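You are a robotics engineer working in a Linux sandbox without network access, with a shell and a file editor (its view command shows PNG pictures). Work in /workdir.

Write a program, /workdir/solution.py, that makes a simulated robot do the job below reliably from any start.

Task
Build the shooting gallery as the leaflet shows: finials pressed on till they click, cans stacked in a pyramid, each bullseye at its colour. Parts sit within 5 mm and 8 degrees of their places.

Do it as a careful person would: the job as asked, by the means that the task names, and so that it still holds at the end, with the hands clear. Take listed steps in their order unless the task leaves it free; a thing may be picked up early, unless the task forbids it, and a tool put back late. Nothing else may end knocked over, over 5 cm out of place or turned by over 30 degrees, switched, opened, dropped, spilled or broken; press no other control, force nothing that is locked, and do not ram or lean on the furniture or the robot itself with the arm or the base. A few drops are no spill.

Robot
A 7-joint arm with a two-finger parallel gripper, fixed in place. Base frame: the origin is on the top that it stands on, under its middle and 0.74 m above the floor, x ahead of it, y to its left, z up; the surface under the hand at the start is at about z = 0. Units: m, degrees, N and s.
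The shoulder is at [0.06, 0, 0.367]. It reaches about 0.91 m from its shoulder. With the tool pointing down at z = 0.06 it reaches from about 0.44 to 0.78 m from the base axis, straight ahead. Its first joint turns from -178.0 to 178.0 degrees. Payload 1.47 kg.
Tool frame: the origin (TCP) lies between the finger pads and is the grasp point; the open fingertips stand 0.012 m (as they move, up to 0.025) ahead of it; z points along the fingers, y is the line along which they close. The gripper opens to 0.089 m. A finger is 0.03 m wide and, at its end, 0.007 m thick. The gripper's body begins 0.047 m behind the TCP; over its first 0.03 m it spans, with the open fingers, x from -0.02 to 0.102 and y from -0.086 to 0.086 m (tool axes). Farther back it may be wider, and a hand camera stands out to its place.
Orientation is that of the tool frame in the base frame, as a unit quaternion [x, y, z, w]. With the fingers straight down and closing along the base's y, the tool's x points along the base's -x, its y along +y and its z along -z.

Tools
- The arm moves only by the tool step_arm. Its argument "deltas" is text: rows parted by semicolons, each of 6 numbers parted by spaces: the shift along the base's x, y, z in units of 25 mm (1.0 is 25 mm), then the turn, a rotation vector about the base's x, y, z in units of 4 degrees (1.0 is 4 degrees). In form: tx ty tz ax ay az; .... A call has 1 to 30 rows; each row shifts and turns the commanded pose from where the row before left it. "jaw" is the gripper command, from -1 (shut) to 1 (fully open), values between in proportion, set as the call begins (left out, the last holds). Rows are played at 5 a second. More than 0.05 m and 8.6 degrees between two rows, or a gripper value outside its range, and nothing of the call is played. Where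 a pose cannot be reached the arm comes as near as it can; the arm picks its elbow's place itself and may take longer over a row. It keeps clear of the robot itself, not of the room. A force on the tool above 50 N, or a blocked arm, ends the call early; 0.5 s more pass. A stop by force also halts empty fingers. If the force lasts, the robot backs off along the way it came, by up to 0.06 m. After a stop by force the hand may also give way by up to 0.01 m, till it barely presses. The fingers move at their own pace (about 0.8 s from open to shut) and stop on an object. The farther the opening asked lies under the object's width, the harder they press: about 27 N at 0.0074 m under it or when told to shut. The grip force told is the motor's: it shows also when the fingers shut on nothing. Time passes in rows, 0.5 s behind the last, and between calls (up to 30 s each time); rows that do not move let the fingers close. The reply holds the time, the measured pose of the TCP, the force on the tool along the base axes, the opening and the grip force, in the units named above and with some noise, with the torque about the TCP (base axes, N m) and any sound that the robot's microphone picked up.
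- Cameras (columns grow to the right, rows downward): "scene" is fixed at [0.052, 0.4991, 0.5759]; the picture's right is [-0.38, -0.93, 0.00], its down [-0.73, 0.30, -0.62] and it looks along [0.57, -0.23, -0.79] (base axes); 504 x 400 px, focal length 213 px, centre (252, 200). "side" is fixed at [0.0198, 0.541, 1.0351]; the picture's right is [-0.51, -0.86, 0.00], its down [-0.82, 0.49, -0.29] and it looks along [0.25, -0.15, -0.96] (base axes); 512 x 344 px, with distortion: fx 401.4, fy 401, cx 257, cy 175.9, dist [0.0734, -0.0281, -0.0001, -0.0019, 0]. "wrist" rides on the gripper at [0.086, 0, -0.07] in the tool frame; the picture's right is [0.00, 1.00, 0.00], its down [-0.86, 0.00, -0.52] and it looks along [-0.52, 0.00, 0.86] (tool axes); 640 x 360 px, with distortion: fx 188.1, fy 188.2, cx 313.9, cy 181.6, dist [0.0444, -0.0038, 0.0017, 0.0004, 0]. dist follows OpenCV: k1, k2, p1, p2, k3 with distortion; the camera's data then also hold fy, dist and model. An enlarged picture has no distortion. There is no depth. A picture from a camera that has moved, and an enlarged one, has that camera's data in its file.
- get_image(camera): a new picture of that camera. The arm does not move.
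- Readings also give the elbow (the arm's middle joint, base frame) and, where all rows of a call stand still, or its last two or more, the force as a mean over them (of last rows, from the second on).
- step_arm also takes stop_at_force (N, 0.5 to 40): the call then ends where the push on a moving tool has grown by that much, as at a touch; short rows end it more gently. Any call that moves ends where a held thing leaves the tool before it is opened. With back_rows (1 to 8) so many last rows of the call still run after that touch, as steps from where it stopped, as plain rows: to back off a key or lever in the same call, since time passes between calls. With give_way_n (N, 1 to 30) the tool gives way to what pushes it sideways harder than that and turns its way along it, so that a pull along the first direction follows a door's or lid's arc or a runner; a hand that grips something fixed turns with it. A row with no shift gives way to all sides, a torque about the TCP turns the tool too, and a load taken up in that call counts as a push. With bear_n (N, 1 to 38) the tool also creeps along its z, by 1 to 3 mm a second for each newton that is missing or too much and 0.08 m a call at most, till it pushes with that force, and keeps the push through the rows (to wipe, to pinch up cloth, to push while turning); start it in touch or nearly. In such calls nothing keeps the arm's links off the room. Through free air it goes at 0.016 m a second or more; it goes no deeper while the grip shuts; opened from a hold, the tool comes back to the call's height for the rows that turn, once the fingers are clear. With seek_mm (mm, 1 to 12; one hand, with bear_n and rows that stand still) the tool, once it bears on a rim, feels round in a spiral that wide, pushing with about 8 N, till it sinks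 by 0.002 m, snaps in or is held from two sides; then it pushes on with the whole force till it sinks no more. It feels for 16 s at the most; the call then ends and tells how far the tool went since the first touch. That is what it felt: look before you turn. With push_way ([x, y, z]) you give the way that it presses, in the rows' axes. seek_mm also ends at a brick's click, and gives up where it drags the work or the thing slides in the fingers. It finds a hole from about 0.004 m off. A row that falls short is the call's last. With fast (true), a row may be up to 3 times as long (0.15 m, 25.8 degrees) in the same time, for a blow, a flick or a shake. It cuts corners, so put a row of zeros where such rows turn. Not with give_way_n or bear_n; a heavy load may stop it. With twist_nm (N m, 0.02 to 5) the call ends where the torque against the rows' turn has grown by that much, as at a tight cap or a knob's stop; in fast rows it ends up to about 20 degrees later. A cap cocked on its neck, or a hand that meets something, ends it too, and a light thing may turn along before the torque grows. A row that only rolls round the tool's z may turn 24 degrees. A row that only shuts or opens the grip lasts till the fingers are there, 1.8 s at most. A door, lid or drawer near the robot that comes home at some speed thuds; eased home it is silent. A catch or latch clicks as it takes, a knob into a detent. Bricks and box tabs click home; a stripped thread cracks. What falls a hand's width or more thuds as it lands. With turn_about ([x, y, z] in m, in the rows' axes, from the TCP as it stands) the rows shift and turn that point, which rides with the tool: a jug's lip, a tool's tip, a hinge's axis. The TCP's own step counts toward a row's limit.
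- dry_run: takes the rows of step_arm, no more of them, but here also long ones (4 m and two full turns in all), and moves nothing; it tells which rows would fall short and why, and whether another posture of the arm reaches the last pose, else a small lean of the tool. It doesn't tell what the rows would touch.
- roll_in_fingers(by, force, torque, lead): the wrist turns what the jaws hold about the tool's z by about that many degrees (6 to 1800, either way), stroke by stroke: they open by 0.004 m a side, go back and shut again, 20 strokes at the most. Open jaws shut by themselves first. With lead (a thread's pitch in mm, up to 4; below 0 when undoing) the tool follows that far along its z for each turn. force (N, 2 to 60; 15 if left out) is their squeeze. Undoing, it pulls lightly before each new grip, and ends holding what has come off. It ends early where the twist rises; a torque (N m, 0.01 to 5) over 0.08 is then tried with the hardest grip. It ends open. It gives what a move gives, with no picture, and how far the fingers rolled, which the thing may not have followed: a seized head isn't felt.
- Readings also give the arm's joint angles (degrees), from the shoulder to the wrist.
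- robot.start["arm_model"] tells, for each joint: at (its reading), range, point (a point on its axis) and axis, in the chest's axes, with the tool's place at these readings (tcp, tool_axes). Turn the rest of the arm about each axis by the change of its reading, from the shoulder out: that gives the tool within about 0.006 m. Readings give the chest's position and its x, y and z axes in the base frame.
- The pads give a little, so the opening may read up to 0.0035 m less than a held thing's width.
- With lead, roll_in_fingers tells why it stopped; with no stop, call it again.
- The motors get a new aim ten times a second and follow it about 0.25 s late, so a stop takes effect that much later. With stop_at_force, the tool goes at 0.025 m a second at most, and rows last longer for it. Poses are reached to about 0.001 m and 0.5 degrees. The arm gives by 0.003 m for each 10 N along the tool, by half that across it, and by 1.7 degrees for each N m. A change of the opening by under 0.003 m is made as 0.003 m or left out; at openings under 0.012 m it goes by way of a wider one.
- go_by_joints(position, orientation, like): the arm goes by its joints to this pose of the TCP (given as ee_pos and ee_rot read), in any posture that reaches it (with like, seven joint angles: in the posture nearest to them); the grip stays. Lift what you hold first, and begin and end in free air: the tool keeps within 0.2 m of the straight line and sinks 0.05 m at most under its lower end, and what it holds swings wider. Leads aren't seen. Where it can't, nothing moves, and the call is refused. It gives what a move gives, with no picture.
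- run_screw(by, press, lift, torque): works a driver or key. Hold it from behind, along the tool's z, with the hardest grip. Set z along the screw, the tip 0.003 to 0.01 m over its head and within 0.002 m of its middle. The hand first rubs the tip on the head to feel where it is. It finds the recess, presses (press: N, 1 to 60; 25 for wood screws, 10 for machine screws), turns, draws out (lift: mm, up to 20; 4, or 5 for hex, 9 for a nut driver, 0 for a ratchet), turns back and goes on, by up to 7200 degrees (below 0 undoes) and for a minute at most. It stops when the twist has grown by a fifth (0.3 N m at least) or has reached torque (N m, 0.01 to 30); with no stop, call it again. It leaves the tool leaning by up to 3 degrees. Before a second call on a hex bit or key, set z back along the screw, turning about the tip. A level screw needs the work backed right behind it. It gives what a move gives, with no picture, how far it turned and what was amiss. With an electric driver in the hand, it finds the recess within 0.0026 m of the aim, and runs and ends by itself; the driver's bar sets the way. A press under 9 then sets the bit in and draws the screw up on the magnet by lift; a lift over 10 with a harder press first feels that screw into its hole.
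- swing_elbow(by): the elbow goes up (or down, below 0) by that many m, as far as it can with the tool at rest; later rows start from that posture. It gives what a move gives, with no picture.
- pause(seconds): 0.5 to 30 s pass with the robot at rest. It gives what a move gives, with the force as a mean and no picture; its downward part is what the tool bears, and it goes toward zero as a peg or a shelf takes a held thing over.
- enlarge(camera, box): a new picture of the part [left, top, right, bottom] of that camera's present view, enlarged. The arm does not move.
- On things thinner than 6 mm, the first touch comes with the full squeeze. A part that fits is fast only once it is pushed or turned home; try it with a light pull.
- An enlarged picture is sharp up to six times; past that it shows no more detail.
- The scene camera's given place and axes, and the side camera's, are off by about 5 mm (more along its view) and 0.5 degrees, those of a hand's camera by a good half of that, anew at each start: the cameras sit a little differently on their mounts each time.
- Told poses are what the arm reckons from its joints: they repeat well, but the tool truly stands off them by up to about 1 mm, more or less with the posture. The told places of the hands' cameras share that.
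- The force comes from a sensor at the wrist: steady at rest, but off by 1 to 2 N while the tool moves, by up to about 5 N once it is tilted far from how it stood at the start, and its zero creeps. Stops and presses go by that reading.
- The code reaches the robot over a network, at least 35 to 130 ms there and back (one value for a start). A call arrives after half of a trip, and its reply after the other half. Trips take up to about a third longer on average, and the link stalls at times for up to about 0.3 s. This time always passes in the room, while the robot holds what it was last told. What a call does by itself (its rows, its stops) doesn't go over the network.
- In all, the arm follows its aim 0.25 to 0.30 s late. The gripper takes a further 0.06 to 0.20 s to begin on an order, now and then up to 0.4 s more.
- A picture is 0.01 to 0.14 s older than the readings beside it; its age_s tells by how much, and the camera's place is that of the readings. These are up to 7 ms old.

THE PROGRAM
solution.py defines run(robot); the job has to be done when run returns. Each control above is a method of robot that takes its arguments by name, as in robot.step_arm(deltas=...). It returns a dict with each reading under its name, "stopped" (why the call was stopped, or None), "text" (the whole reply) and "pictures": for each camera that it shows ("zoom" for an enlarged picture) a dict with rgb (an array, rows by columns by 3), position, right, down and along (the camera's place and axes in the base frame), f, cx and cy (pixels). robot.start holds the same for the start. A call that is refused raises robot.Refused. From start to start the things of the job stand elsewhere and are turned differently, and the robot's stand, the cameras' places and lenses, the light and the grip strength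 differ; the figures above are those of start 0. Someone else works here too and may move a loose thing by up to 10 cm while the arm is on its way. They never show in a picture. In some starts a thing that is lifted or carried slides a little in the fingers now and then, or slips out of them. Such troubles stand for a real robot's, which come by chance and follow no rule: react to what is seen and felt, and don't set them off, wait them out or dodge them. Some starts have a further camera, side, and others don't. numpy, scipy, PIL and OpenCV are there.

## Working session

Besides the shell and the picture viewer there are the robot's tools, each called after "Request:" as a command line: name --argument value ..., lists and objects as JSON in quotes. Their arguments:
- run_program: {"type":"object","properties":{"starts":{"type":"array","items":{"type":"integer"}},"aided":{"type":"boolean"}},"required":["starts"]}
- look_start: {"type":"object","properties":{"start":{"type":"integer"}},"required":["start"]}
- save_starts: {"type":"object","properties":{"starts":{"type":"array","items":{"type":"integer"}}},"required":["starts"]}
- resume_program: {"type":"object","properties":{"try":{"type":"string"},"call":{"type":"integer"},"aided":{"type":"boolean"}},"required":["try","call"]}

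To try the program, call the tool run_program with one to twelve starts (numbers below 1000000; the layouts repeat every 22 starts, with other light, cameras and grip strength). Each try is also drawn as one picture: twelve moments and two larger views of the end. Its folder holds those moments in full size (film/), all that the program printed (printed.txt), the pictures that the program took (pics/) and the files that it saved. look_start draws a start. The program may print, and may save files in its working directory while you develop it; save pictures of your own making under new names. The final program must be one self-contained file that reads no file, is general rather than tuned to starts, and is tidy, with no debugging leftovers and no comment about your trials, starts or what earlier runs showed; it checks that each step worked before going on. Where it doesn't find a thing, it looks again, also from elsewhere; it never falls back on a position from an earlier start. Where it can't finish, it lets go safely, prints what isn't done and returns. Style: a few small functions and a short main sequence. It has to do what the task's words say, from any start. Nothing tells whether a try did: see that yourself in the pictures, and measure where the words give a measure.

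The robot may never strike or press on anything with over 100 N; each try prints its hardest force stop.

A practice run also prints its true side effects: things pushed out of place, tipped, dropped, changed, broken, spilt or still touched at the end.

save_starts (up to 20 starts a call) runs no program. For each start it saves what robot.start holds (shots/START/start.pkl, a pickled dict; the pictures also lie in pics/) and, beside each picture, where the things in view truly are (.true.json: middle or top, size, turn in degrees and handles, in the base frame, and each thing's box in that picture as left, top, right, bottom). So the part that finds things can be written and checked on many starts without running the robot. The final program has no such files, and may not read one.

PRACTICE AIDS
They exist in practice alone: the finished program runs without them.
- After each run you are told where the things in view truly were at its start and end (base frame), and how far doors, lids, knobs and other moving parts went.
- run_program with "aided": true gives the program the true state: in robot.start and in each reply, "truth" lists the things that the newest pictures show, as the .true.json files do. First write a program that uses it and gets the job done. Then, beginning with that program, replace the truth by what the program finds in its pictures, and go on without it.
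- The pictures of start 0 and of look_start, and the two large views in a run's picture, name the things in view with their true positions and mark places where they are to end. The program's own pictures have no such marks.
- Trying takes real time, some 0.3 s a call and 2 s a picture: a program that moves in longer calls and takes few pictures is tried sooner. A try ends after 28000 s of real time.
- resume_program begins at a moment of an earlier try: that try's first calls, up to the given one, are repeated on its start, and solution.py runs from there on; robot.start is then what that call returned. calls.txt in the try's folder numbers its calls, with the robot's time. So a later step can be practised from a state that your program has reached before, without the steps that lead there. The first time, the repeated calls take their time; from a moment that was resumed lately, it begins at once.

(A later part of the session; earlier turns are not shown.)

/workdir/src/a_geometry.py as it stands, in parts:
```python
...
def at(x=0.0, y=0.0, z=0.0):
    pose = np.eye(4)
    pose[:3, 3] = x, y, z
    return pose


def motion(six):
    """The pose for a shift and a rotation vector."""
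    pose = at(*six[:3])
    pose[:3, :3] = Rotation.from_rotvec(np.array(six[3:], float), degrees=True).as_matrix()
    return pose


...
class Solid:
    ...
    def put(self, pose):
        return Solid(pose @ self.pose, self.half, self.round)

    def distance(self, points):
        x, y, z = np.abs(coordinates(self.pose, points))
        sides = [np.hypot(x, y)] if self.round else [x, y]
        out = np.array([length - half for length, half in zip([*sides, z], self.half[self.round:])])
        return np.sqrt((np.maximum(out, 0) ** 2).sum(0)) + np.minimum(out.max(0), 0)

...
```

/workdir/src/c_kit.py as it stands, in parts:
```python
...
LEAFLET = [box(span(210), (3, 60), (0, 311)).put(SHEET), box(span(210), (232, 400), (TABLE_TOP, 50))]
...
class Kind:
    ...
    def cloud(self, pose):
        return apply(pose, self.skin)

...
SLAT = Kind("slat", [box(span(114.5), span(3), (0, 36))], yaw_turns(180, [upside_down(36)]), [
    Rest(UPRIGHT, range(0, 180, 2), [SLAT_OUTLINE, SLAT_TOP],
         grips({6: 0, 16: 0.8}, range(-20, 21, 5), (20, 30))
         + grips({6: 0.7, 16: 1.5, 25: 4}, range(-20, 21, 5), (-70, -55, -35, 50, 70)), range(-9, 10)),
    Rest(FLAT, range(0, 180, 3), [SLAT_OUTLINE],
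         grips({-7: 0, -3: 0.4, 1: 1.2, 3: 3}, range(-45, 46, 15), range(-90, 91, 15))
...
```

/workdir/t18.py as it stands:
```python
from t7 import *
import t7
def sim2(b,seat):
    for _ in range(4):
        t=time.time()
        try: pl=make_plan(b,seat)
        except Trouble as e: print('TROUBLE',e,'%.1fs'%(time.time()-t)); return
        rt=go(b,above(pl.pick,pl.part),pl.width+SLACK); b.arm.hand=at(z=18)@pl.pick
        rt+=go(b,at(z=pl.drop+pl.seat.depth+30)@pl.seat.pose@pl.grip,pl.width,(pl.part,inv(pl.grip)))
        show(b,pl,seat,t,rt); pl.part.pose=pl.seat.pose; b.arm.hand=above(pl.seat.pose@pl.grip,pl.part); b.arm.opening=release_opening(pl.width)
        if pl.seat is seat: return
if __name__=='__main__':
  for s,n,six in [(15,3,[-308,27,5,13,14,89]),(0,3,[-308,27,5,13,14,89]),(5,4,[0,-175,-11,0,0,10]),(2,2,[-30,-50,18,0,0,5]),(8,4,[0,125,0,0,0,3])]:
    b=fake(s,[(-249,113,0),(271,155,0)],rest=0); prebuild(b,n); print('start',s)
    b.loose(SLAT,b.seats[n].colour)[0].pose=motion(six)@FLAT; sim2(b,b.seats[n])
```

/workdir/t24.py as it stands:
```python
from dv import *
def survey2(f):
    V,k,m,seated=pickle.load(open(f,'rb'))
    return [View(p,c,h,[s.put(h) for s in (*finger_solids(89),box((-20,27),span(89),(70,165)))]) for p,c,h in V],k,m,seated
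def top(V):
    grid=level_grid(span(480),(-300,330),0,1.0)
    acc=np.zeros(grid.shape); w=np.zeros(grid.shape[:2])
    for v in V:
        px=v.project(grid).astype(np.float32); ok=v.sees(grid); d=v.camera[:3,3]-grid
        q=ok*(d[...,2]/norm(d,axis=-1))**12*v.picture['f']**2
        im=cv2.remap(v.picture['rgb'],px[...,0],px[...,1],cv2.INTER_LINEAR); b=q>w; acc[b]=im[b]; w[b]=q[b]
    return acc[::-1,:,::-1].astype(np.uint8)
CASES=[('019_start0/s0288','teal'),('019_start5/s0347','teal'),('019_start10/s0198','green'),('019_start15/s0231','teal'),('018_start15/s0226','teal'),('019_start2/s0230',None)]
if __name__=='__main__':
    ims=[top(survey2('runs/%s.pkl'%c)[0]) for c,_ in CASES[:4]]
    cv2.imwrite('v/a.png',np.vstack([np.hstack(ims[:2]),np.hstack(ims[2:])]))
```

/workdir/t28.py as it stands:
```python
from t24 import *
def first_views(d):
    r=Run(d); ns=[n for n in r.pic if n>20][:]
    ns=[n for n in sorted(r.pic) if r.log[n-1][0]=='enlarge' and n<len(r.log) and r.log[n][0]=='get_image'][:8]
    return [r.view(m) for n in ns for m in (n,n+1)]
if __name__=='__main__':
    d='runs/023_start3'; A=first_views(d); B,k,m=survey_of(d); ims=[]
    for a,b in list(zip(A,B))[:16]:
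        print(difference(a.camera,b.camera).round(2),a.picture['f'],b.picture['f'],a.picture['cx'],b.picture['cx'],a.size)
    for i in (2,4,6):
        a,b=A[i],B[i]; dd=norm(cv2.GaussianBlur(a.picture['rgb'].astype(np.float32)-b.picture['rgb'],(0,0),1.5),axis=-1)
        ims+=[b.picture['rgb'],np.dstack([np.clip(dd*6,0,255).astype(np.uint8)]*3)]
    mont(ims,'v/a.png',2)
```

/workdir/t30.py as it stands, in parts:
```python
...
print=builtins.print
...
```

View /workdir/v/a.png

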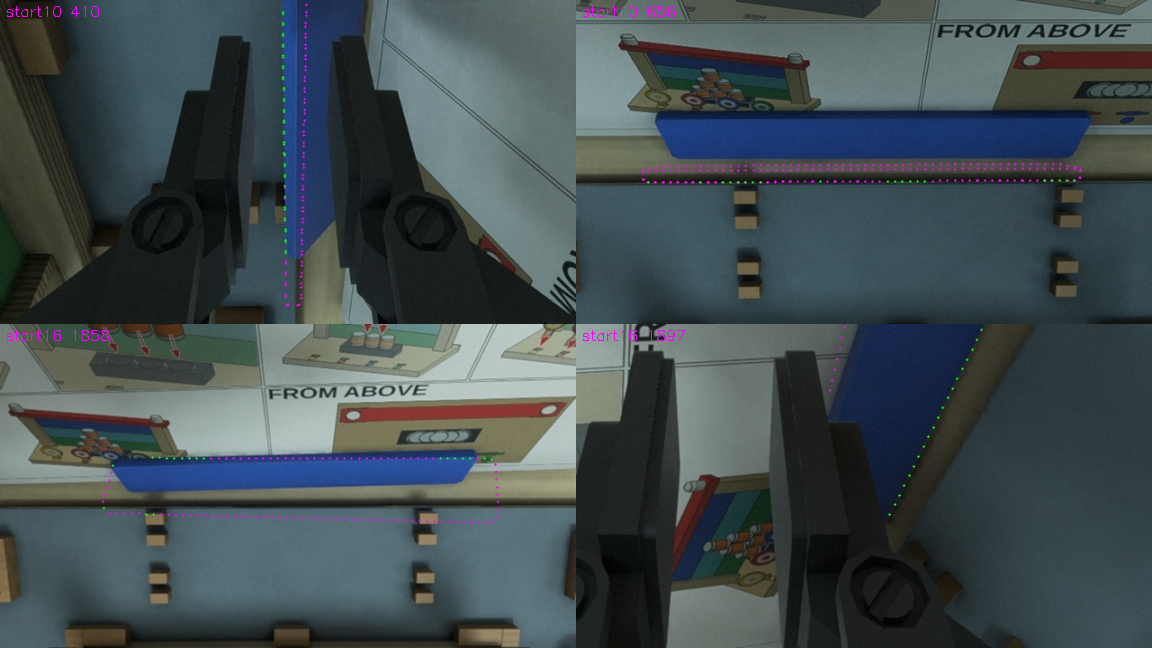

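```bash
cd /workdir && for k in slat post beam; do echo $k; cat runs/0{14,15,16,17,18,19,20,21,22}_*/log.txt 2>/dev/null | grep -E "find $k " | sed -E 's/.*find [a-z]+ [a-z]+ ([0-9.]+).*/\1/' | sort -n | awk '{a[NR]=$1} END {print NR, a[1],a[2],a[3],a[4],a[5],a[6], "p5",a[int(NR*0.05)],"p25", a[int(NR*0.25)], "med",a[int(NR/2)]}'; done; grep -E "find slat blue|inspect slat" runs/025_start10/log.txt runs/025_start16/log.txt | cut -c1-200; cat t27.py | head -40; cat t30.py
```

```text
slat
291 0.61 0.61 0.69 0.69 0.70 0.70 p5 0.72 p25 0.77 med 0.84
post
117 0.68 0.70 0.72 0.73 0.76 0.76 p5 0.76 p25 0.79 med 0.81
beam
155 0.59 0.59 0.71 0.78 0.86 0.86 p5 0.86 p25 0.87 med 0.88
runs/025_start10/log.txt:[57] find slat blue 0.85 rest 0 [ -0. 162.  -1.   0.   0.   0.]  rivals 0
runs/025_start10/log.txt:[114] find slat blue 0.86 rest 0 [  0. 162.  -0.   0.   0.   0.]  rivals 0
runs/025_start10/log.txt:[226] find slat blue 0.88 rest 0 [ -1. 162.  -1.   0.   0.   0.]  rivals 0
runs/025_start10/log.txt:[312] find slat blue 0.87 rest 0 [  0. 162.  -1.   0.   0.   0.]  rivals 0
runs/025_start10/log.txt:[404] find slat blue 0.65 rest 0 [ -0. 172.   0.   0.   0.   0.]  rivals 0
runs/025_start10/log.txt:[452] find slat blue 0.64 rest 0 [ -0. 172.   1.   0.   0.   0.]  rivals 0
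runs/025_start10/log.txt:[500] find slat blue 0.67 rest 0 [  0. 172.   1.   0.   0.   0.]  rivals 0
runs/025_start10/log.txt:[558] find slat blue 0.85 rest 0 [ -2. 179. -13.  -0.   0.   0.]  rivals 0
runs/025_start10/log.txt:[656] inspect slat blue -23 188 0:0.08 0:0.07 0:0.04 0:0.04
runs/025_start10/log.txt:[669] inspect slat blue -3 181 0:0.09 0:0.08 0:0.05 0:0.05
runs/025_start10/log.txt:[681] inspect slat blue 0 48 0:0.07 0:0.07 0:0.01 0:-0.01
runs/025_start10/log.txt:[764] inspect slat blue -21 199 0:0.40 0:0.40 0:0.40 0:0.40 1:0.10
runs/025_start10/log.txt:[777] inspect slat blue -21 188 0:0.08 0:0.08 0:0.03 0:0.03
runs/025_start10/log.txt:[789] inspect slat blue 0 48 0:0.08 0:0.07 0:-0.01 0:-0.01
runs/025_start10/log.txt:[873] inspect slat blue -28 199 0:0.41 0:0.41 0:0.41 0:0.41 1:0.08
runs/025_start10/log.txt:[885] inspect slat blue -23 188 0:0.07 0:0.07 0:0.04 0:0.04
runs/025_start10/log.txt:[897] inspect slat blue 0 48 0:0.07 0:0.07 0:-0.01 0:-0.01
runs/025_start10/log.txt:[977] inspect slat blue -13 198 0:0.57 0:0.57 0:0.57 0:0.57 0:0.39
runs/025_start10/log.txt:[977] find slat blue 0.57 rest 0 [ -9. 207.  56.  35.   0.  -0.] 0:0.57 0:0.57 0:0.57 rivals 1
runs/025_start16/log.txt:[62] find slat blue 0.90 rest 0 [  1. 162.  -1.   0.   0.  -0.]  rivals 0
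runs/025_start16/log.txt:[97] find slat blue 0.90 rest 0 [  1. 162.  -1.   0.   0.  -0.]  rivals 0
runs/025_start16/log.txt:[192] find slat blue 0.85 rest 0 [  1. 162.  -0.   0.   0.  -0.]  rivals 0
runs/025_start16/log.txt:[227] find slat blue 0.85 rest 0 [  1. 162.  -0.   0.   0.  -0.]  rivals 0
runs/025_start16/log.txt:[354] find slat blue 0.91 rest 0 [  1. 162.  -1.   0.   0.  -0.]  rivals 0
runs/025_start16/log.txt:[388] find slat blue 0.91 rest 0 [  1. 162.  -1.   0.   0.  -0.]  rivals 0
runs/025_start16/log.txt:[498] find slat blue 0.88 rest 0 [  0. 162.  -0.   0.   0.  -0.]  rivals 0
runs/025_start16/log.txt:[532] find slat blue 0.88 rest 0 [  0. 162.  -0.   0.   0.  -0.]  rivals 0
runs/025_start16/log.txt:[547] inspect slat green -2 96 1:0.85 1:0.85 1:0.85 1:0.85
runs/025_start16/log.txt:[608] find slat blue 0.88 rest 0 [  1. 162.  -1.   0.   0.  -0.]  rivals 0
runs/025_start16/log.txt:[642] find slat blue 0.88 rest 0 [  1. 162.  -1.   0.   0.  -0.]  rivals 0
runs/025_start16/log.txt:[720] find slat blue 0.88 rest 0 [  0. 162.  -1.   0.   0.   0.]  rivals 0
runs/025_start16/log.txt:[755] find slat blue 0.88 rest 0 [  0. 162.  -1.   0.   0.   0.]  rivals 0
runs/025_start16/log.txt:[823] find slat blue 0.90 rest 0 [  0. 162.  -1.   0.   0.  -0.]  rivals 0
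runs/025_start16/log.txt:[857] find slat blue 0.90 rest 0 [  0. 162.  -1.   0.   0.  -0.]  rivals 0
runs/025_start16/log.txt:[875] inspect slat green -210 96 1:0.90 1:0.90 1:0.89 1:0.89
runs/025_start16/log.txt:[933] find slat blue 0.87 rest 0 [  0. 162.  -1.   0.   0.  -0.]  rivals 0
runs/025_start16/log.txt:[967] find slat blue 0.87 rest 0 [  0. 162.  -1.   0.   0.  -0.]  rivals 0
runs/025_start16/log.txt:[1050] find slat blue 0.91 rest 0 [ -0. 162.  -1.   0.   0.  -0.]  rivals 0
runs/025_start16/log.txt:[1085] find slat blue 0.91 rest 0 [  0. 162.  -1.   0.   0.  -0.]  rivals 0
runs/025_start16/log.txt:[1144] find slat blue 0.89 rest 0 [  1. 162.  -1.   0.   0.  -0.]  rivals 0
runs/025_start16/log.txt:[1179] find slat blue 0.89 rest 0 [  1. 162.  -1.   0.   0.  -0.]  rivals 0
runs/025_start16/log.txt:[1238] find slat blue 0.91 rest 0 [  0. 162.  -1.   0.   0.   0.]  rivals 0
runs/025_start16/log.txt:[1272] find slat blue 0.91 rest 0 [  0. 162.  -1.   0.   0.   0.]  rivals 0
runs/025_start16/log.txt:[1367] find slat blue 0.91 rest 0 [  0. 162.  -1.   0.   0.  -0.]  rivals 0
runs/025_start16/log.txt:[1402] find slat blue 0.91 rest 0 [  0. 162.  -1.   0.   0.  -0.]  rivals 0
runs/025_start16/log.txt:[1512] find slat blue 0.90 rest 0 [  0. 162.  -1.   0.   0.   0.]  rivals 0
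runs/025_start16/log.txt:[1547] find slat blue 0.90 rest 0 [  0. 162.  -1.   0.   0.   0.]  rivals 0
runs/025_start16/log.txt:[1568] inspect slat teal -351 80 1:0.68 1:0.68 1:0.68 1:0.68 1:0.68
runs/025_start16/log.txt:[1698] find slat blue 0.86 rest 0 [  0. 163.  -1.   0.   0.  -0.]  rivals 0
runs/025_start16/log.txt:[1732] find slat blue 0.86 rest 0 [  1. 163.  -1.   0.   0.  -0.]  rivals 0
runs/025_start16/log.txt:[1858] inspect slat blue 0 192 1:0.53 1:0.53 0:0.42 0:0.42 1:0.20
runs/025_start16/log.txt:[1858] find slat blue 0.53 rest 1 [ -1. 190.  39. -32. -10.  -3.] 1:0.53 0:0.42 0:0.42 rivals 1
runs/025_start16/log.txt:[2005] inspect slat blue 7 189 1:0.50 0:0.48 1:0.48 0:0.48
runs/025_start16/log.txt:[2005] find slat blue 0.50 rest 1 [  4. 189.  40. -32. -10.  -3.] 0:0.48 1:0.48 0:0.48 rivals 1
runs/025_start16/log.txt:[2134] inspect slat blue 2 191 1:0.50 1:0.50 0:0.49 0:0.44
runs/025_start16/log.txt:[2134] find slat blue 0.50 rest 1 [  1. 190.  39. -32. -10.  -3.] 1:0.50 0:0.49 0:0.44 rivals 1
runs/025_start16/log.txt:[2278] inspect slat blue 1 193 1:0.52 1:0.52 1:0.52 1:0.52 0:0.47
runs/025_start16/log.txt:[2278] find slat blue 0.52 rest 1 [   3.  194.   15.    6.   40. -175.] 1:0.52 1:0.52 1:0.52 rivals 1
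runs/025_start16/log.txt:[2389] inspect slat blue 2 192 0:0.66 0:0.66 0:0.66 0:0.66 1:0.66
runs/025_start16/log.txt:[2401] inspect slat blue 2 193 0:0.57 0:0.57 1:0.51 1:0.51
runs/025_start16/log.txt:[2414] inspect slat blue 0 49 0:0.07 0:0.07 0:0.00 0:-0.01
runs/025_start16/log.txt:[2526] inspect slat blue 1 189 0:0.08 0:0.08 0:-0.02 0:-0.02
runs/025_start16/log.txt:[2539] inspect slat blue 0 49 0:0.07 0:0.07 0:0.05 0:-0.01
runs/025_start16/log.txt:[2651] inspect slat blue 1 187 0:0.08 0:0.08 0:-0.02 0:-0.02
runs/025_start16/log.txt:[2664] inspect slat blue 0 49 0:0.07 0:0.06 0:0.01 0:0.00
runs/025_start16/log.txt:[2794] inspect slat blue 0 49 0:0.07 0:0.07 0:0.01 0:0.01
from t18 import *
D=[(1,2,SLAT,1,[1,94,10,-36,0,0]),(6,3,SLAT,1,[-55,93,9,-34,0,0]),(7,3,SLAT,1,[-304,30,6,-17,-17,88]),(18,4,SLAT,1,[0,143,12,-8,1,2]),(18,4,SLAT,1,[0,131,13,-8,1,0]),(18,4,SLAT,1,[2,101,11,-5,0,0]),
(14,1,POST,2,[-108,99,6,0,3,-2]),(3,1,POST,2,[-112,68,18,0,0,-29]),(0,3,SLAT,1,[-370,59,-11,0,0,89]),(12,5,BEAM,0,[230,60,16,69,69,69])]
def case(i):
    s,n,kind,rest,six=D[i]
    b=fake(s,[(-249,113,0),(271,155,0)],rest=0); prebuild(b,n); print('case',i,'start',s,six)
    part=b.loose(kind,b.seats[n].colour)[0]; part.pose=motion(six)@kind.rests[rest].pose
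    return b,b.seats[n],part
if __name__=='__main__':
  for i in map(int,sys.argv[1:]):
    b,seat,part=case(i); sim2(b,seat)
from t28 import *
import dv,builtins
print=builtins.print
def gains(V):
    v=max(V[1::2],key=lambda v:v.sees(level_grid(span(100),(25,70),18,5)).mean()-norm(v.camera[:2,3])/1000)
    points = level_grid(span(100), (25, 70), BOARD_TOP, 5).reshape(-1, 3); cc,rr=np.rint(v.project(points[v.sees(points)])).astype(int).T
    return np.array([180,170,125])/np.median(v.picture['rgb'][rr,cc],axis=0)
for a in sys.argv[1:]:
    c,kn,col=a.split(':'); kind=globals()[kn]
    f=sorted(glob.glob('runs/%s/s0*.pkl'%c))[0] if '/' not in c else 'runs/%s.pkl'%c
    V,k,m,seated=survey2(f); seats=building_order(1 if apply(inv(k),SHOULDER)[0]>0 else -1,['red']*4); known=[s.put(p) for i,p in seated for s in seats[i].kind.solids]+[s.put(inv(k)) for s in STAND]
    t=time.time(); S=Survey(V,gains(V)); S.block([TUB]+[s for s in known+LEAFLET if s.bounds[1][2]>70])
    ps=S.slanting(kind,col,known+LEAFLET+ROOM[2:]); print(f,(ps[0]@kind.solids[0].pose)[:3,3].round(),long_axis(kind.cloud(ps[0])).round(2))
    fits=S.rank(kind,col,ps,S.views,True); print('t',time.time()-t)
    for q,p in fits[:4]: print('   q %.2f'%q,kind.rests.index(kind.rest(p)),difference(np.eye(4),kind.stance(p)).round())
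```

```bash
cd /workdir && cat src/d_arm.py src/e_setup.py
```

```text
# ---------------------------------------------------------------- the arm

TOOL = at(z=25) @ turn(x=180)
MOUNT = at(86, 0, 95) @ turn(y=31.08) @ turn(z=-90) @ turn(x=180)
WIDEST, STILL = 88.8, "0 0 0 0 0 0"
SHOULDER, UPPER_ARM, FOREARM, NEAREST, FARTHEST = np.array([60.0, 0.0, 367.0]), 298, 351, 155, 647
MAST = cylinder(40, (100, 1100), -105, 170)
STAND = [box(span(140), (-132, 215), (68, 100)), cylinder(85, (0, 68)), cylinder(80, (100, 480), 60), MAST]


def finger_rise(opening):
    """The fingertips move on an arc: how far they stand back at this opening."""
    return (opening / 2 - 10) ** 2 / 91


def finger_solids(opening):
    half, rise = opening / 2, finger_rise(opening)
    pieces = [(PAD, 0, 7.5, 0, 39), (9, 7.5, 13.5, 8, 39), (14, 4, 17, 39, 72)]
    return [box(span(x), (side * (half + inner), side * (half + outer)), (rise + low, rise + high))
            for side in (-1, 1) for x, inner, outer, low, high in pieces]


@lru_cache
def hand_cloud(opening):
    """Points on the hand, with the radius of the ball that each stands for."""
    half, rise = opening / 2, finger_rise(opening)
    elbow = [np.interp(opening, [6, 25, 40, 89], values) for values in ([56, 65, 70, 87], [64, 68, 72, 92])]
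    joints = np.array([(half + 15, rise + 42), (half + 26, rise + 55), elbow, (52, elbow[1] + 30)])
    link = np.concatenate([np.linspace(a, b, 6) for a, b in zip(joints, joints[1:])])
    fine = [solid.skin(6) for solid in finger_solids(opening)]
    fine += [np.c_[np.full(len(link), x), side * link[:, 0], link[:, 1]] for x in (-7, 7) for side in (-1, 1)]
    fine.append(box(span(14), span(14), span(14)).put(at(92, 0, 107) @ turn(y=36)).skin(7))
    coarse = [box((-20, 27), span(52), (72, 105)), box((-33, 37), span(52), (105, 165)),
              box((-58, -30), span(18), (105, 147)), box((35, 90), span(6), (120, 150))]
    fine, coarse = np.concatenate(fine), np.concatenate([solid.skin(13) for solid in coarse])
    wrist = np.linspace([0, 0, 190], [0, 0, 340], 6)
    return np.r_[fine, coarse, wrist], np.repeat([0, 2, 55], [len(fine), len(coarse), len(wrist)])


class Arm:
    """The robot, moved and read in the kit frame."""

    def __init__(self, robot):
        self.robot, self.reading, self.kit = robot, robot.start, np.eye(4)
        self.lens = robot.start["pictures"]["wrist"]
        self.mount, self.heard = MOUNT, ""

    @property
    def hand(self):
        tool = at(*1000 * np.asarray(self.reading["ee_pos"]))
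        tool[:3, :3] = Rotation.from_quat(self.reading["ee_rot"]).as_matrix()
        return inv(self.kit) @ tool @ inv(TOOL)

    @property
    def opening(self):
        return 1000 * self.reading["opening"]

    @property
    def shoulder(self):
        return apply(inv(self.kit), SHOULDER)

    def joints(self, hand):
        """The middle of the wrist, which lies beside the hand's axis, and that of the elbow, when it is on top."""
        x, y, _ = coordinates(hand, self.shoulder)
        wrist = apply(hand, [76 * x / np.hypot(x, y), 76 * y / np.hypot(x, y), 272])
        x, y, z = wrist - self.shoulder
        length, level = norm([x, y, z]), np.hypot(x, y)
        cosine = (UPPER_ARM ** 2 + length ** 2 - FOREARM ** 2) / (2 * UPPER_ARM * length)
        rise = np.arctan2(z, level) + np.arccos(np.clip(cosine, -1, 1))
        return wrist, self.shoulder + UPPER_ARM * np.array([x / level * np.cos(rise), y / level * np.cos(rise), np.sin(rise)])

    def spare(self, hand):
        """How far the arm is from being stretched, from being folded, and from having its elbow at the mast."""
        wrist, elbow = self.joints(hand)
        length = norm(wrist - self.shoulder)
        return min(FARTHEST - length, length - NEAREST, MAST.distance(apply(self.kit, elbow)) - 95)

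    def bend(self, hand):
        """How far the hand is bent down from the forearm's line. Near 0, the wrist may flip over."""
        wrist, elbow = self.joints(hand)
        over = np.cross(turn(z=self.outward(hand) + 90)[:3, 0], elbow - wrist)
        return np.degrees(np.arcsin(hand[:3, 2] @ over / norm(over)))

    def forearm_gap(self, hand, solids, drift=0):
        """The room round the forearm, if the elbow may drift sideways by so many degrees.

        The forearm bulges to one side at the wrist. It comes low only if the hand leans.
        """
        if tilt(hand) < 22:
            return 30
        wrist, elbow = self.joints(hand)
        bulge, axis = 0.9 * np.cross(hand[:3, 2], wrist - hand[:3, 3]), (wrist - self.shoulder) / norm(wrist - self.shoulder)
        middles = [apply(motion([*wrist, *axis * angle]), (elbow - wrist) / 2) for angle in {-drift, 0, drift}]
        points = np.concatenate([[wrist], *(np.linspace(wrist + bulge, middle, 7) for middle in middles)])
        return clearance(points, [solid for solid in solids if solid.bounds[1][2] < 300], 52)

    def within_reach(self, hand, margin=0):
        """The pose, shifted toward or away from the shoulder if it is too far or too near."""
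        way = turn(z=self.outward(hand))[:3, 0]
        poses = (at(*shift * way) @ hand for shift in sorted(range(-400, 400, 4), key=abs))
        return next((pose for pose in poses if self.spare(pose) >= margin), hand)

    def outward(self, hand):
        return heading(apply(hand, [0, 0, 272]) - self.shoulder)

    def swing(self, hand):
        """How far the camera is turned away from pointing outward. The last joint ends at 175 degrees."""
        return wrap(self.outward(hand) - heading(hand[:, 0]))

    def between(self, start, end, spacing):
        """Poses along the straight line, turning the way that the last joint allows."""
        yaws = [heading(start[:, 0]), heading(end[:, 0])]
        yaw = wrap(self.outward(end) - self.outward(start)) - self.swing(end) + self.swing(start)
        leans = [turn(z=-angle) @ at(*-pose[:3, 3]) @ pose for angle, pose in zip(yaws, (start, end))]
        lean, shift = difference(*leans), end[:3, 3] - start[:3, 3]
        count = int(np.ceil(max(norm(shift) / spacing, (abs(yaw) + norm(lean)) / min(spacing / 3, 8), 1)))
        return [at(*start[:3, 3] + share * shift) @ turn(z=yaws[0] + share * yaw) @ motion(share * lean) @ leans[0]
                for share in np.arange(1, count + 1) / count]

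    def rows(self, poses):
        tools, rows = [self.kit @ pose @ TOOL for pose in [self.hand, *poses]], []
        for step in map(difference, tools, tools[1:]):
            count = int(max(norm(step[:3]) / 45, norm(step[3:]) / 8)) + 1
            rows += [" ".join(f"{value:.4f}" for value in step / count / np.repeat([25, 4], 3))] * count
        return rows

    def play(self, rows, **options):
        """Returns why the robot stopped early, if it did."""
        for first in range(0, len(rows), 30):
            try:
                self.reading = self.robot.step_arm(deltas=";".join(rows[first:first + 30]), **options)
            except self.robot.Refused as refusal:
                return f"refused a move: {refusal}"
            self.heard += self.reading.get("heard") or ""
            if self.reading["stopped"]:
                return self.reading["stopped"]

    def follow(self, poses, **options):
        return self.play(self.rows([*poses, poses[-1]]), **options)

    def move(self, hand, spacing=30, **options):
        return self.follow(self.between(self.hand, hand, spacing), **options)

    def settle(self, hand, point):
        """Corrects the pose in small steps until this point of the hand frame is where it should be."""
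        for _ in range(3):
            if norm(apply(self.hand, point) - apply(hand, point)) > 0.45:
                self.follow([hand])

    def take_posture(self, hand, joints):
        """Goes by the joints to a pose close by, with joint angles like these."""
        tool = self.kit @ hand @ TOOL
        with suppress(self.robot.Refused):
            self.reading = self.robot.go_by_joints(position=(tool[:3, 3] / 1000).tolist(), like=list(map(float, joints)),
                                                   orientation=Rotation.from_matrix(tool[:3, :3]).as_quat().tolist())

    def untwist(self):
        """Turns the camera outward, with the elbow on top and the wrist in mid-range. This takes free air."""
        hand = at(*self.hand[:3, 3]) @ turn(z=self.outward(self.hand))
        self.take_posture(hand, [heading(self.kit @ hand[:, 0]), -10, 0, 125, 0, 60, 0])
        print('untwisted', np.round(self.reading["joint angles"]), self.reading['t'])  # dev

    def raise_elbow(self):
        """The elbow drifts sideways as the arm moves. Brings it back on top, in small steps, with the hand at rest."""
        for _ in range(12):
            joints = np.array(self.reading["joint angles"])
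            step = np.clip(joints[2], -25, 25)
            if abs(step) < 12:
                return
            joints[[0, 2]] += step, -step
            self.take_posture(self.hand, joints)
            print('elbow', joints.round(), np.round(self.reading["joint angles"]), self.reading['t'])  # dev
            if abs(self.reading["joint angles"][2]) > abs(joints[2] + step) - 2:
                return

    def reaches(self, hand):
        """Asks the robot whether it can go straight to this pose."""
        return "would fall short" not in self.robot.dry_run(deltas=";".join(self.rows([hand])))

    def open_to(self, opening):
        self.play([STILL] * 3, jaw=float(np.clip(2 * opening / WIDEST - 1, -1, 1)))

    def holds(self, width):
        return self.reading["finger_force"] > 8 and min(width - 4, 0.6 * width) < self.opening < width + 3

    def wrist_view(self, picture):
        hand = self.hand
        hand[:3, :3] = (inv(self.kit) @ told_camera(picture) @ inv(MOUNT))[:3, :3]
        palm = box((-20, 27), span(self.opening / 2 + 45), (70, 165))
        return View(picture, hand @ self.mount, hand, [solid.put(hand) for solid in (*finger_solids(self.opening + 1), palm)])

    def look(self, points=None):
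        """A picture from the hand's camera, enlarged round the points if any are given."""
        size = np.array(self.lens["rgb"].shape[1::-1])
        if points is not None:
            pixels = View(self.lens, self.hand @ self.mount).project(points).clip(0, size)
            half = size * np.clip(((np.ptp(pixels, axis=0) + 16) / size).max(), 1 / 6, 1) / 2
            middle = np.clip((pixels.min(0) + pixels.max(0)) / 2, half, size - half)
        if points is None or half[0] > 0.4 * size[0]:
            return self.wrist_view(self.robot.get_image(camera="wrist")["pictures"]["wrist"])
        frame = [int(value) for value in np.r_[middle - half, middle + half]]
        return self.wrist_view(self.robot.enlarge(camera="wrist", box=frame)["pictures"]["zoom"])


# ---------------------------------------------------------------- finding the board and calibrating the camera

def correlate(layer, points, weights, step):
    """For each cell of a level grid, the weighted sum of the layer at these offsets."""
    cells = np.rint(points[:, :2] / step).astype(int)
    reach = np.abs(cells).max()
    kernel = np.zeros((2 * reach + 1, 2 * reach + 1), np.float32)
    np.add.at(kernel, (cells[:, 1] + reach, cells[:, 0] + reach), weights)
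    return cv2.filter2D(layer.astype(np.float32), -1, kernel, borderType=cv2.BORDER_CONSTANT)


def board_guesses(view, reach, yaws):
    """Poses at which the view shows a wooden board on a blue mat, the likeliest first."""
    step = reach / 150
    grid = level_grid(span(reach), span(reach), 18, step)
    yellowness, seen = hues(view.sample(view.project(grid)))[..., 1], view.sees(grid)
    woodiness = seen * np.tanh(5 * (yellowness - np.percentile(yellowness[seen], [1, 97]).mean()))
    points = level_grid(span(380), (-155, 175), 0, step).reshape(-1, 3)
    mat, board, block = (box(xs, ys, span(1)).distance(points) < 0 for xs, ys in (
        (span(350), (-122, 175)), (span(148), span(83)), (span(54), span(18))))
    areas = [(0.3, ~mat), (0.7, board & ~block), (-0.8, mat & ~board), (-0.2, block)]
    weights = sum(weight * area / area.sum() for weight, area in areas)
    guesses = []
    for yaw in yaws:
        score = correlate(woodiness, apply(turn(z=yaw), points), weights, step)
        x, y, _ = grid.reshape(-1, 3)[score.argmax()]
        guesses.append((score.max(), at(x, y, 11) @ turn(z=yaw)))
    return [pose for _, pose in sorted(guesses, key=lambda guess: -guess[0])]


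def viewpoint(arm, x, y, height, yaws, lean=0):
    """A hand pose from which the camera, at this height, looks down on the place.

    The first of the headings is preferred, unless the arm would then have to keep far off.
    """
    solids, options = ROOM + LEAFLET + [solid.put(inv(arm.kit)) for solid in STAND], []
    for yaw in yaws:
        wanted = at(x, y, height) @ turn(z=yaw) @ at(height * np.tan(np.radians(13 + lean / 2))) @ turn(y=lean)
        hand = arm.within_reach(wanted @ at(*-MOUNT[:3, 3]), 25)
        points, radii = hand_cloud(round(WIDEST))
        awkward = abs(arm.swing(hand)) > 150 or clearance(apply(hand, points), solids, radii) < 20
        options.append((1000 * awkward + 80 * (yaw != yaws[0]) + norm(apply(hand, MOUNT[:3, 3]) - wanted[:3, 3]), hand))
    return min(options, key=lambda option: option[0])[1]


def find_board(arm):
    """Sets the arm's kit frame from a fixed camera's picture, and checks it from above."""
    arm.move(at(z=max(340 - arm.hand[2, 3], 0)) @ arm.hand, jaw=1)
    arm.untwist()
    for name in ("scene", "side", "wrist"):
        if name not in arm.robot.start["pictures"]:
            continue
        picture = arm.robot.get_image(camera=name)["pictures"][name]
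        arm.kit = board_guesses(View(picture, told_camera(picture)), 900, range(-180, 180, 3))[0]
        arm.move(viewpoint(arm, 0, 0, 365, [arm.outward(np.eye(4))]), 40)
        arm.raise_elbow()
        view = arm.look()
        guess = board_guesses(view, 450, np.r_[-6:7:2, 174:187:2])[0] @ at(z=-11)
        pose, quality = fit([view], BOARD_SHAPES, guess, [5, 5, 8, 0, 0, 2])
        print('board', name, difference(np.eye(4), guess), difference(np.eye(4), pose), quality)  # dev
        if quality > 0.6:
            arm.kit = arm.kit @ pose
            return View(view.picture, inv(pose) @ view.camera)
    raise Trouble("the base board was not found")


def sightings(view, shapes, pose):
    """Points of the shapes, the pixels at which their edges are seen, and the edges' normals."""
    pose, quality = fit([view], shapes, pose, [4, 4, 4, 0.4, 0.4, 0.6])
    print('sighting', difference(np.eye(4), pose), quality)  # dev
    found = []
    for mark in gather([view], shapes, pose, 0.8):
        shift, distinct = nearest_edges(mark)
        found.append([a[distinct] for a in (mark.points, mark.pixels + shift[:, None] * mark.normals, mark.normals)])
    return [view, *map(np.concatenate, zip(*found))]


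def pad_shapes(opening):
    """The tip edges and the far edges of the pads' inner faces, for wide open jaws."""
    def straight(points, _):
        return (np.abs(points[:, 0]) < 10) & (points[:, 2] < 14) | (points[:, 0] < -15) & (points[:, 2] > 17)
    return [Shape(corners(span(15.7), [side * (opening / 2 + 0.7)], [13.2, 36]), "dark", straight) for side in (-1, 1)]


def calibrate(arm):
    """Works out where the camera sits on the hand, and where the board lies, from three sides."""
    board, pads, shapes = [], [], pad_shapes(arm.opening)
    for swing in (-100, 0, 100):
        arm.move(viewpoint(arm, 0, -25, 245, [arm.outward(np.eye(4)) - swing]), 40)
        arm.raise_elbow()
        arm.open_to(WIDEST)
        board.append(sightings(arm.look(corners(span(100), (-78, 20), [18])), BOARD_SHAPES, np.eye(4)))
        picture = arm.look(apply(arm.hand, np.concatenate([shape.points for shape in shapes]))).picture
        pads.append(sightings(View(picture, arm.mount), shapes, np.eye(4)))

    def corrections(values):
        return arm.mount @ motion(values[:6]), motion([*values[6:9], 0, 0, values[9]])

    def misses(values):
        mount, kit = corrections(values)
        cameras = [inv(kit) @ view.hand @ mount for view, *_ in board] + [mount] * len(pads)
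        gaps = [((view.project(points, camera) - pixels) * normals).sum(1) / view.scale(points) / 0.2
                for (view, points, pixels, normals), camera in zip(board + pads, cameras)]
        return np.concatenate([*gaps, values[:3] / 3, values[3:6] / 0.3])

    start = least_squares(misses, np.zeros(10), loss="soft_l1").x
    result = least_squares(misses, start, loss="cauchy")
    arm.mount, kit = corrections(result.x)
    arm.kit = arm.kit @ kit
    print('calibrated', result.x, 'rms', np.median(np.abs(result.fun)) * 0.2, 'kit', difference(np.eye(4), arm.kit))  # dev
```

```bash
cd /workdir && ls runs/025_start10/s0*.pkl runs/025_start16/s*.pkl | tail -24 | tr '\n' ' '; cat t28.py | head -20; python3 - <<'E'
import subprocess
for f in ['025_start10/s0646','025_start16/s1846']:
    pass
E
grep -n -i "slat" runs/025_start10/*.txt | grep -v log.txt | head; ls runs/025_start10 | grep -v "^o[0-9]" | head -30
```

```text
runs/025_start10/s0963.pkl runs/025_start16/s0097.pkl runs/025_start16/s0227.pkl runs/025_start16/s0388.pkl runs/025_start16/s0532.pkl runs/025_start16/s0642.pkl runs/025_start16/s0755.pkl runs/025_start16/s0857.pkl runs/025_start16/s0967.pkl runs/025_start16/s1085.pkl runs/025_start16/s1179.pkl runs/025_start16/s1272.pkl runs/025_start16/s1402.pkl runs/025_start16/s1547.pkl runs/025_start16/s1732.pkl runs/025_start16/s1843.pkl runs/025_start16/s1990.pkl runs/025_start16/s2119.pkl runs/025_start16/s2263.pkl runs/025_start16/s2374.pkl runs/025_start16/s2511.pkl runs/025_start16/s2636.pkl runs/025_start16/s2780.pkl runs/025_start16/survey.pkl from t24 import *
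def first_views(d):
    r=Run(d); ns=[n for n in r.pic if n>20][:]
    ns=[n for n in sorted(r.pic) if r.log[n-1][0]=='enlarge' and n<len(r.log) and r.log[n][0]=='get_image'][:8]
    return [r.view(m) for n in ns for m in (n,n+1)]
if __name__=='__main__':
    d='runs/023_start3'; A=first_views(d); B,k,m=survey_of(d); ims=[]
    for a,b in list(zip(A,B))[:16]:
        print(difference(a.camera,b.camera).round(2),a.picture['f'],b.picture['f'],a.picture['cx'],b.picture['cx'],a.size)
    for i in (2,4,6):
        a,b=A[i],B[i]; dd=norm(cv2.GaussianBlur(a.picture['rgb'].astype(np.float32)-b.picture['rgb'],(0,0),1.5),axis=-1)
        ims+=[b.picture['rgb'],np.dstack([np.clip(dd*6,0,255).astype(np.uint8)]*3)]
    mont(ims,'v/a.png',2)
runs/025_start10/printed.txt:3:[185] Trouble: test drop slat [ -1. 122. 145.   0.  -0.  -0.]
runs/025_start10/printed.txt:4:[185] Trouble with the green slat: test
runs/025_start10/printed.txt:5:[271] Trouble: test drop slat [-335.   25.  172.    0.    0.  -90.]
runs/025_start10/printed.txt:6:[271] Trouble with the teal slat: test
runs/025_start10/printed.txt:7:[362] Trouble: test drop slat [ -0. 162.  89.   0.  -0.  -0.]
runs/025_start10/printed.txt:8:[362] Trouble with the blue slat: test
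runs/025_start10/printed.txt:9:[410] Trouble with the blue slat: it is not where it should be
runs/025_start10/printed.txt:10:[459] Trouble with the blue slat: it is not where it should be
runs/025_start10/printed.txt:11:[514] Trouble with the blue slat: the jaws did not close on it
runs/025_start10/printed.txt:12:[573] Trouble with the blue slat: the arm was stopped in row 8: the held thing left the tool
calls.pkl
calls.txt
film
film.png
log.txt
pics
printed.txt
s0642.pkl
s0749.pkl
s0857.pkl
s0963.pkl
solution.py
survey.pkl
```

```bash
cd /workdir && grep -n -E "beam|Trouble" runs/025_start7/log.txt | tail -50 | cut -c1-220
```

```text
25:[55] find beam red 0.88 rest 0 [335.  24.   1.   0.  -0.  90.]  rivals 0
78:[128] Trouble: test drop slat [ -1. 122.  60.   0.   0.   0.]
79:[128] Trouble with the green slat: test
94:[167] find beam red 0.88 rest 0 [335.  25.   1.   0.  -0.  90.]  rivals 0
136:[230] Trouble with the green slat: it does not go in
151:[272] find beam red 0.88 rest 0 [335.  24.   1.   0.  -0.  90.]  rivals 0
188:[319] Trouble: test drop slat [-336.   27.  173.   -6.    5.  -90.]
189:[319] Trouble with the teal slat: test
204:[358] find beam red 0.88 rest 0 [335.  25.   1.   0.   0.  90.]  rivals 0
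230:[391] find beam red 0.88 rest 0 [335.  25.   1.   0.   0.  90.]  rivals 0
288:[486] plan beam red rest 0 cost 4.3 grip [ 80.   -0.    5.  -15.7   0.  179.3] pick [335. -55.   7.] yaw 89 tilt 10 roll -3 22 seat
290:[493] sight beam [ 0.6   2.6  -0.07  0.    0.    0.01] 0.8 [] 0
294:[500] Trouble: test drop beam [ 58.  69. 183.   1.   0. -19.]
295:[500] Trouble with the red beam: test
310:[540] find beam red 0.73 rest 0 [ 94. 105.   0.   0.   0.  -0.]  rivals 0
323:[540] plan beam red rest 0 cost 5.2 grip [ 69.9  -0.    7.6  31.3  -0.  177.3] pick [164. 105.  10.] yaw 178 tilt 21 roll 6 173 seat
330:[551] sight beam [ 3.82  1.74  0.78 -0.   -0.   -0.21] 0.83 [] 0
331:[551] plan beam red rest 0 cost 4.8 grip [ 69.9  -0.    7.6  31.3  -0.  177.3] pick [168. 106.  10.] yaw 179 tilt 20 roll 3 162 seat
333:[555] sight beam [-1.1  -0.17  0.69 -0.   -0.   -0.03] 0.71 [] 0
353:[603] Trouble with the red beam: it cannot be made out in the hand
393:[688] inspect beam red -3 56 0:0.79 0:0.79 0:0.76 0:0.76 0:0.60
394:[688] find beam red 0.79 rest 0 [ -2.  48. 165.   1. 126. 128.] 0:0.79 0:0.76 0:0.76 rivals 1
407:[688] Trouble with the red beam: there is no way to grip it
421:[725] find beam red 1.00 rest 0 [ -3.  48. 165.   1. 126. 128.]  rivals 0
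434:[725] plan beam red rest 0 cost 0.8 grip [  0.    3.7   6.1 -88.9   0.    0. ] pick [ -3.  54. 169.] yaw 179 tilt 0 roll 0 215 [-160.   -180.14   17.9 ]
437:[732] sight beam [-1.4  -0.18  0.91  0.    0.16  0.  ] 0.91 [] 0
484:[832] inspect beam red -158 -169 0:0.84 0:0.84 0:0.78 0:0.78 0:0.78
485:[832] find beam red 0.84 rest 0 [-159. -175.    4.  -90.    0.    0.] 0:0.84 0:0.78 0:0.78 rivals 1
498:[832] Trouble with the red beam: there is no way to grip it
537:[903] find beam red 0.86 rest 0 [-158. -175.    5.  -90.   -0.   -1.]  rivals 0
550:[903] Trouble with the red beam: there is no way to grip it
590:[976] find beam red 0.86 rest 0 [-158. -175.    5.  -90.   -0.   -1.]  rivals 0
603:[976] plan beam red rest 0 cost 0.8 grip [   0.    -3.8    6.     0.  -127.2  127.4] pick [-158. -169.    9.] yaw 180 tilt 1 roll 0 167 [-180.   -180.19   17.99]
606:[982] sight beam [-0.37  0.37 -0.32  0.    0.24  0.  ] 0.88 [] 0
656:[1084] inspect beam red -180 -167 0:0.81 0:0.81 0:0.81 0:0.81 0:0.78
657:[1084] find beam red 0.81 rest 0 [-180. -161.    4.   90.    0.    0.] 0:0.81 0:0.81 0:0.81 rivals 1
670:[1084] Trouble with the red beam: there is no way to grip it
709:[1155] find beam red 0.95 rest 0 [-180. -161.    3.   90.    0.    0.]  rivals 0
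722:[1155] Trouble with the red beam: there is no way to grip it
737:[1194] find beam red 1.00 rest 0 [-180. -161.    3.   90.    0.    0.]  rivals 0
750:[1194] plan beam red rest 0 cost 0.8 grip [ -0.    3.8   6.   -0.  126.9 127.6] pick [-180. -167.    7.] yaw -180 tilt 0 roll 0 147 [-180.   -169.79   23.97]
752:[1200] sight beam [-0.24  0.14  0.72 -0.    0.4  -0.  ] 0.94 [] 0
802:[1302] inspect beam red -180 -168 0:0.82 0:0.82 0:0.82 0:0.82 0:0.77
803:[1302] find beam red 0.82 rest 0 [-179. -162.    5.   90.    0.    0.] 0:0.82 0:0.82 0:0.82 rivals 1
816:[1302] Trouble with the red beam: there is no way to grip it
855:[1373] find beam red 0.94 rest 0 [-179. -162.    3.   90.    0.    0.]  rivals 0
868:[1373] Trouble with the red beam: there is no way to grip it
869:[1374] Not done: red beam, white finial, white finial, orange can, orange can, orange can, orange can, orange can, orange can, yellow bullseye, red bullseye, blue bullseye, green bullseye
```

```bash
cd /workdir && sed -i 's/long_axis(kind.cloud(ps\[0\])).round(2)/axis_frame(kind.cloud(ps[0]))[:3,0].round(2)/' t30.py && python3 t30.py 025_start10/s0642:SLAT:blue 025_start16/s1843:SLAT:blue 025_start16/s2511:SLAT:blue 2>&1 | tail -20; cat t24.py | head -30
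```

```text
runs/025_start10/s0642.pkl [-17. 198.  40.] [-0.98 -0.01  0.22]
t 11.573724508285522
   q 0.90 0 [-19. 190.  -9.  -0.  58. 170.]
   q 0.90 0 [-19. 190.  -9.  -0.  58. 170.]
   q 0.90 0 [-19. 190.  -9.  -0.  58. 170.]
   q 0.90 0 [-19. 190.  -9.  -0.  58. 170.]
runs/025_start16/s1843.pkl [ -2. 197.  23.] [1.   0.03 0.09]
t 11.723374605178833
   q 0.89 0 [  2. 190.  -9. -30.  -0.   1.]
   q 0.89 0 [  2. 190.  -9. -30.  -0.   1.]
   q 0.89 0 [  2. 190.  -9. -30.  -0.   1.]
   q 0.89 0 [  2. 190.  -9. -30.  -0.   1.]
runs/025_start16/s2511.pkl [  0. 197.  19.] [0.99 0.02 0.11]
t 10.918760538101196
   q 0.87 0 [  2. 190.  -9. -30.  -0.   1.]
   q 0.87 0 [  2. 190.  -9. -30.  -0.   1.]
   q 0.87 0 [  2. 190.  -9. -30.  -0.   1.]
   q 0.87 0 [  2. 190.  -9. -30.  -0.   1.]
from dv import *
def survey2(f):
    V,k,m,seated=pickle.load(open(f,'rb'))
    return [View(p,c,h,[s.put(h) for s in (*finger_solids(89),box((-20,27),span(89),(70,165)))]) for p,c,h in V],k,m,seated
def top(V):
    grid=level_grid(span(480),(-300,330),0,1.0)
    acc=np.zeros(grid.shape); w=np.zeros(grid.shape[:2])
    for v in V:
        px=v.project(grid).astype(np.float32); ok=v.sees(grid); d=v.camera[:3,3]-grid
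        q=ok*(d[...,2]/norm(d,axis=-1))**12*v.picture['f']**2
        im=cv2.remap(v.picture['rgb'],px[...,0],px[...,1],cv2.INTER_LINEAR); b=q>w; acc[b]=im[b]; w[b]=q[b]
    return acc[::-1,:,::-1].astype(np.uint8)
CASES=[('019_start0/s0288','teal'),('019_start5/s0347','teal'),('019_start10/s0198','green'),('019_start15/s0231','teal'),('018_start15/s0226','teal'),('019_start2/s0230',None)]
if __name__=='__main__':
    ims=[top(survey2('runs/%s.pkl'%c)[0]) for c,_ in CASES[:4]]
    cv2.imwrite('v/a.png',np.vstack([np.hstack(ims[:2]),np.hstack(ims[2:])]))
```

```bash
cd /workdir && grep -E "leaflet" runs/025_start10/log.txt runs/025_start16/log.txt | cut -c1-140 | awk 'NR%3==0' | tail -16; cat > t34.py <<'E'
from t30 import *
for six in ([2,190,-9,-30,0,1],):
    p=motion(six); c=SLAT.cloud(p)
    for dy in (0,-2,-4,-6):
        d=np.min([s.put(at(0,dy)).distance(c) for s in LEAFLET],axis=0); print(dy,d.min(),(d<1).mean())
E
python3 t34.py
```

```text
runs/025_start10/log.txt:[937] leaflet [ 7.92 -6.07  0.   -0.    0.    3.6 ] 0.4036697247706422
runs/025_start16/log.txt:[97] leaflet [-12.78  -2.86  -0.     0.     0.     1.31] 0.6564625850340136
runs/025_start16/log.txt:[354] leaflet [-12.4   -2.54  -0.    -0.     0.     1.27] 0.8333333333333334
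runs/025_start16/log.txt:[532] leaflet [-12.71  -2.4   -0.    -0.     0.     1.3 ] 0.6711409395973155
runs/025_start16/log.txt:[720] leaflet [-12.58  -2.46  -0.     0.     0.     1.26] 0.8287671232876712
runs/025_start16/log.txt:[857] leaflet [-12.49  -2.39  -0.     0.     0.     1.34] 0.6666666666666666
runs/025_start16/log.txt:[1050] leaflet [-12.45  -2.53  -0.    -0.     0.     1.28] 0.8445945945945946
runs/025_start16/log.txt:[1179] leaflet [-12.56  -2.26   0.    -0.     0.     1.31] 0.6564625850340136
runs/025_start16/log.txt:[1367] leaflet [-12.23  -2.33  -0.     0.     0.     1.27] 0.8571428571428571
runs/025_start16/log.txt:[1547] leaflet [-12.49  -2.65   0.    -0.     0.     1.34] 0.6537216828478964
runs/025_start16/log.txt:[1808] leaflet [-15.31 -11.46  -0.    -0.     0.    -2.11] 0.5238095238095238
runs/025_start16/log.txt:[1990] leaflet [-15.29 -11.24  -0.    -0.     0.    -2.14] 0.44807121661721067
runs/025_start16/log.txt:[2228] leaflet [-15.61 -11.08  -0.    -0.     0.    -2.19] 0.5051546391752577
runs/025_start16/log.txt:[2374] leaflet [-15.04 -11.6   -0.    -0.     0.    -2.01] 0.4808259587020649
runs/025_start16/log.txt:[2601] leaflet [-15.6  -11.01  -0.    -0.     0.    -2.09] 0.484375
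runs/025_start16/log.txt:[2780] leaflet [-12.58 -11.07   0.    -0.     0.    -2.08] 0.43952802359882004
0 4.404833732123251 0.0
-2 2.6275992668133448 0.0
-4 0.8503648015034422 0.0035714285714285713
-6 -0.9268696638064462 0.14285714285714285
```

```bash
cd /workdir && for f in runs/02[012]_*/log.txt; do grep -m1 "\] leaflet" $f | sed -E 's/.*leaflet //' | tr -d '[]' | awk '{printf "%.0f,%.0f,%.1f q%.2f | ", $1,$2,$6,$7}'; done; echo; cat ed.py
```

```text
16,-0,1.0 q0.63 | 10,-1,-0.6 q0.90 | -23,-5,0.3 q0.74 | -2,0,-0.0 q0.70 | 1,1,-0.1 q0.92 | 16,-5,0.0 q0.77 | -1,0,-0.0 q0.73 | -24,-5,0.2 q0.76 | 
def sub(f,*pairs):
    s=open('src/'+f).read()
    for a,b in zip(pairs[::2],pairs[1::2]):
        assert s.count(a)==1,(f,s.count(a),a)
        s=s.replace(a,b)
    open('src/'+f,'w').write(s)
def cut(f,a,b,new):
    s=open('src/'+f).read(); i=s.index(a); j=s.index(b,i+1) if b else len(s)
    open('src/'+f,'w').write(s[:i]+new+s[j:])
```

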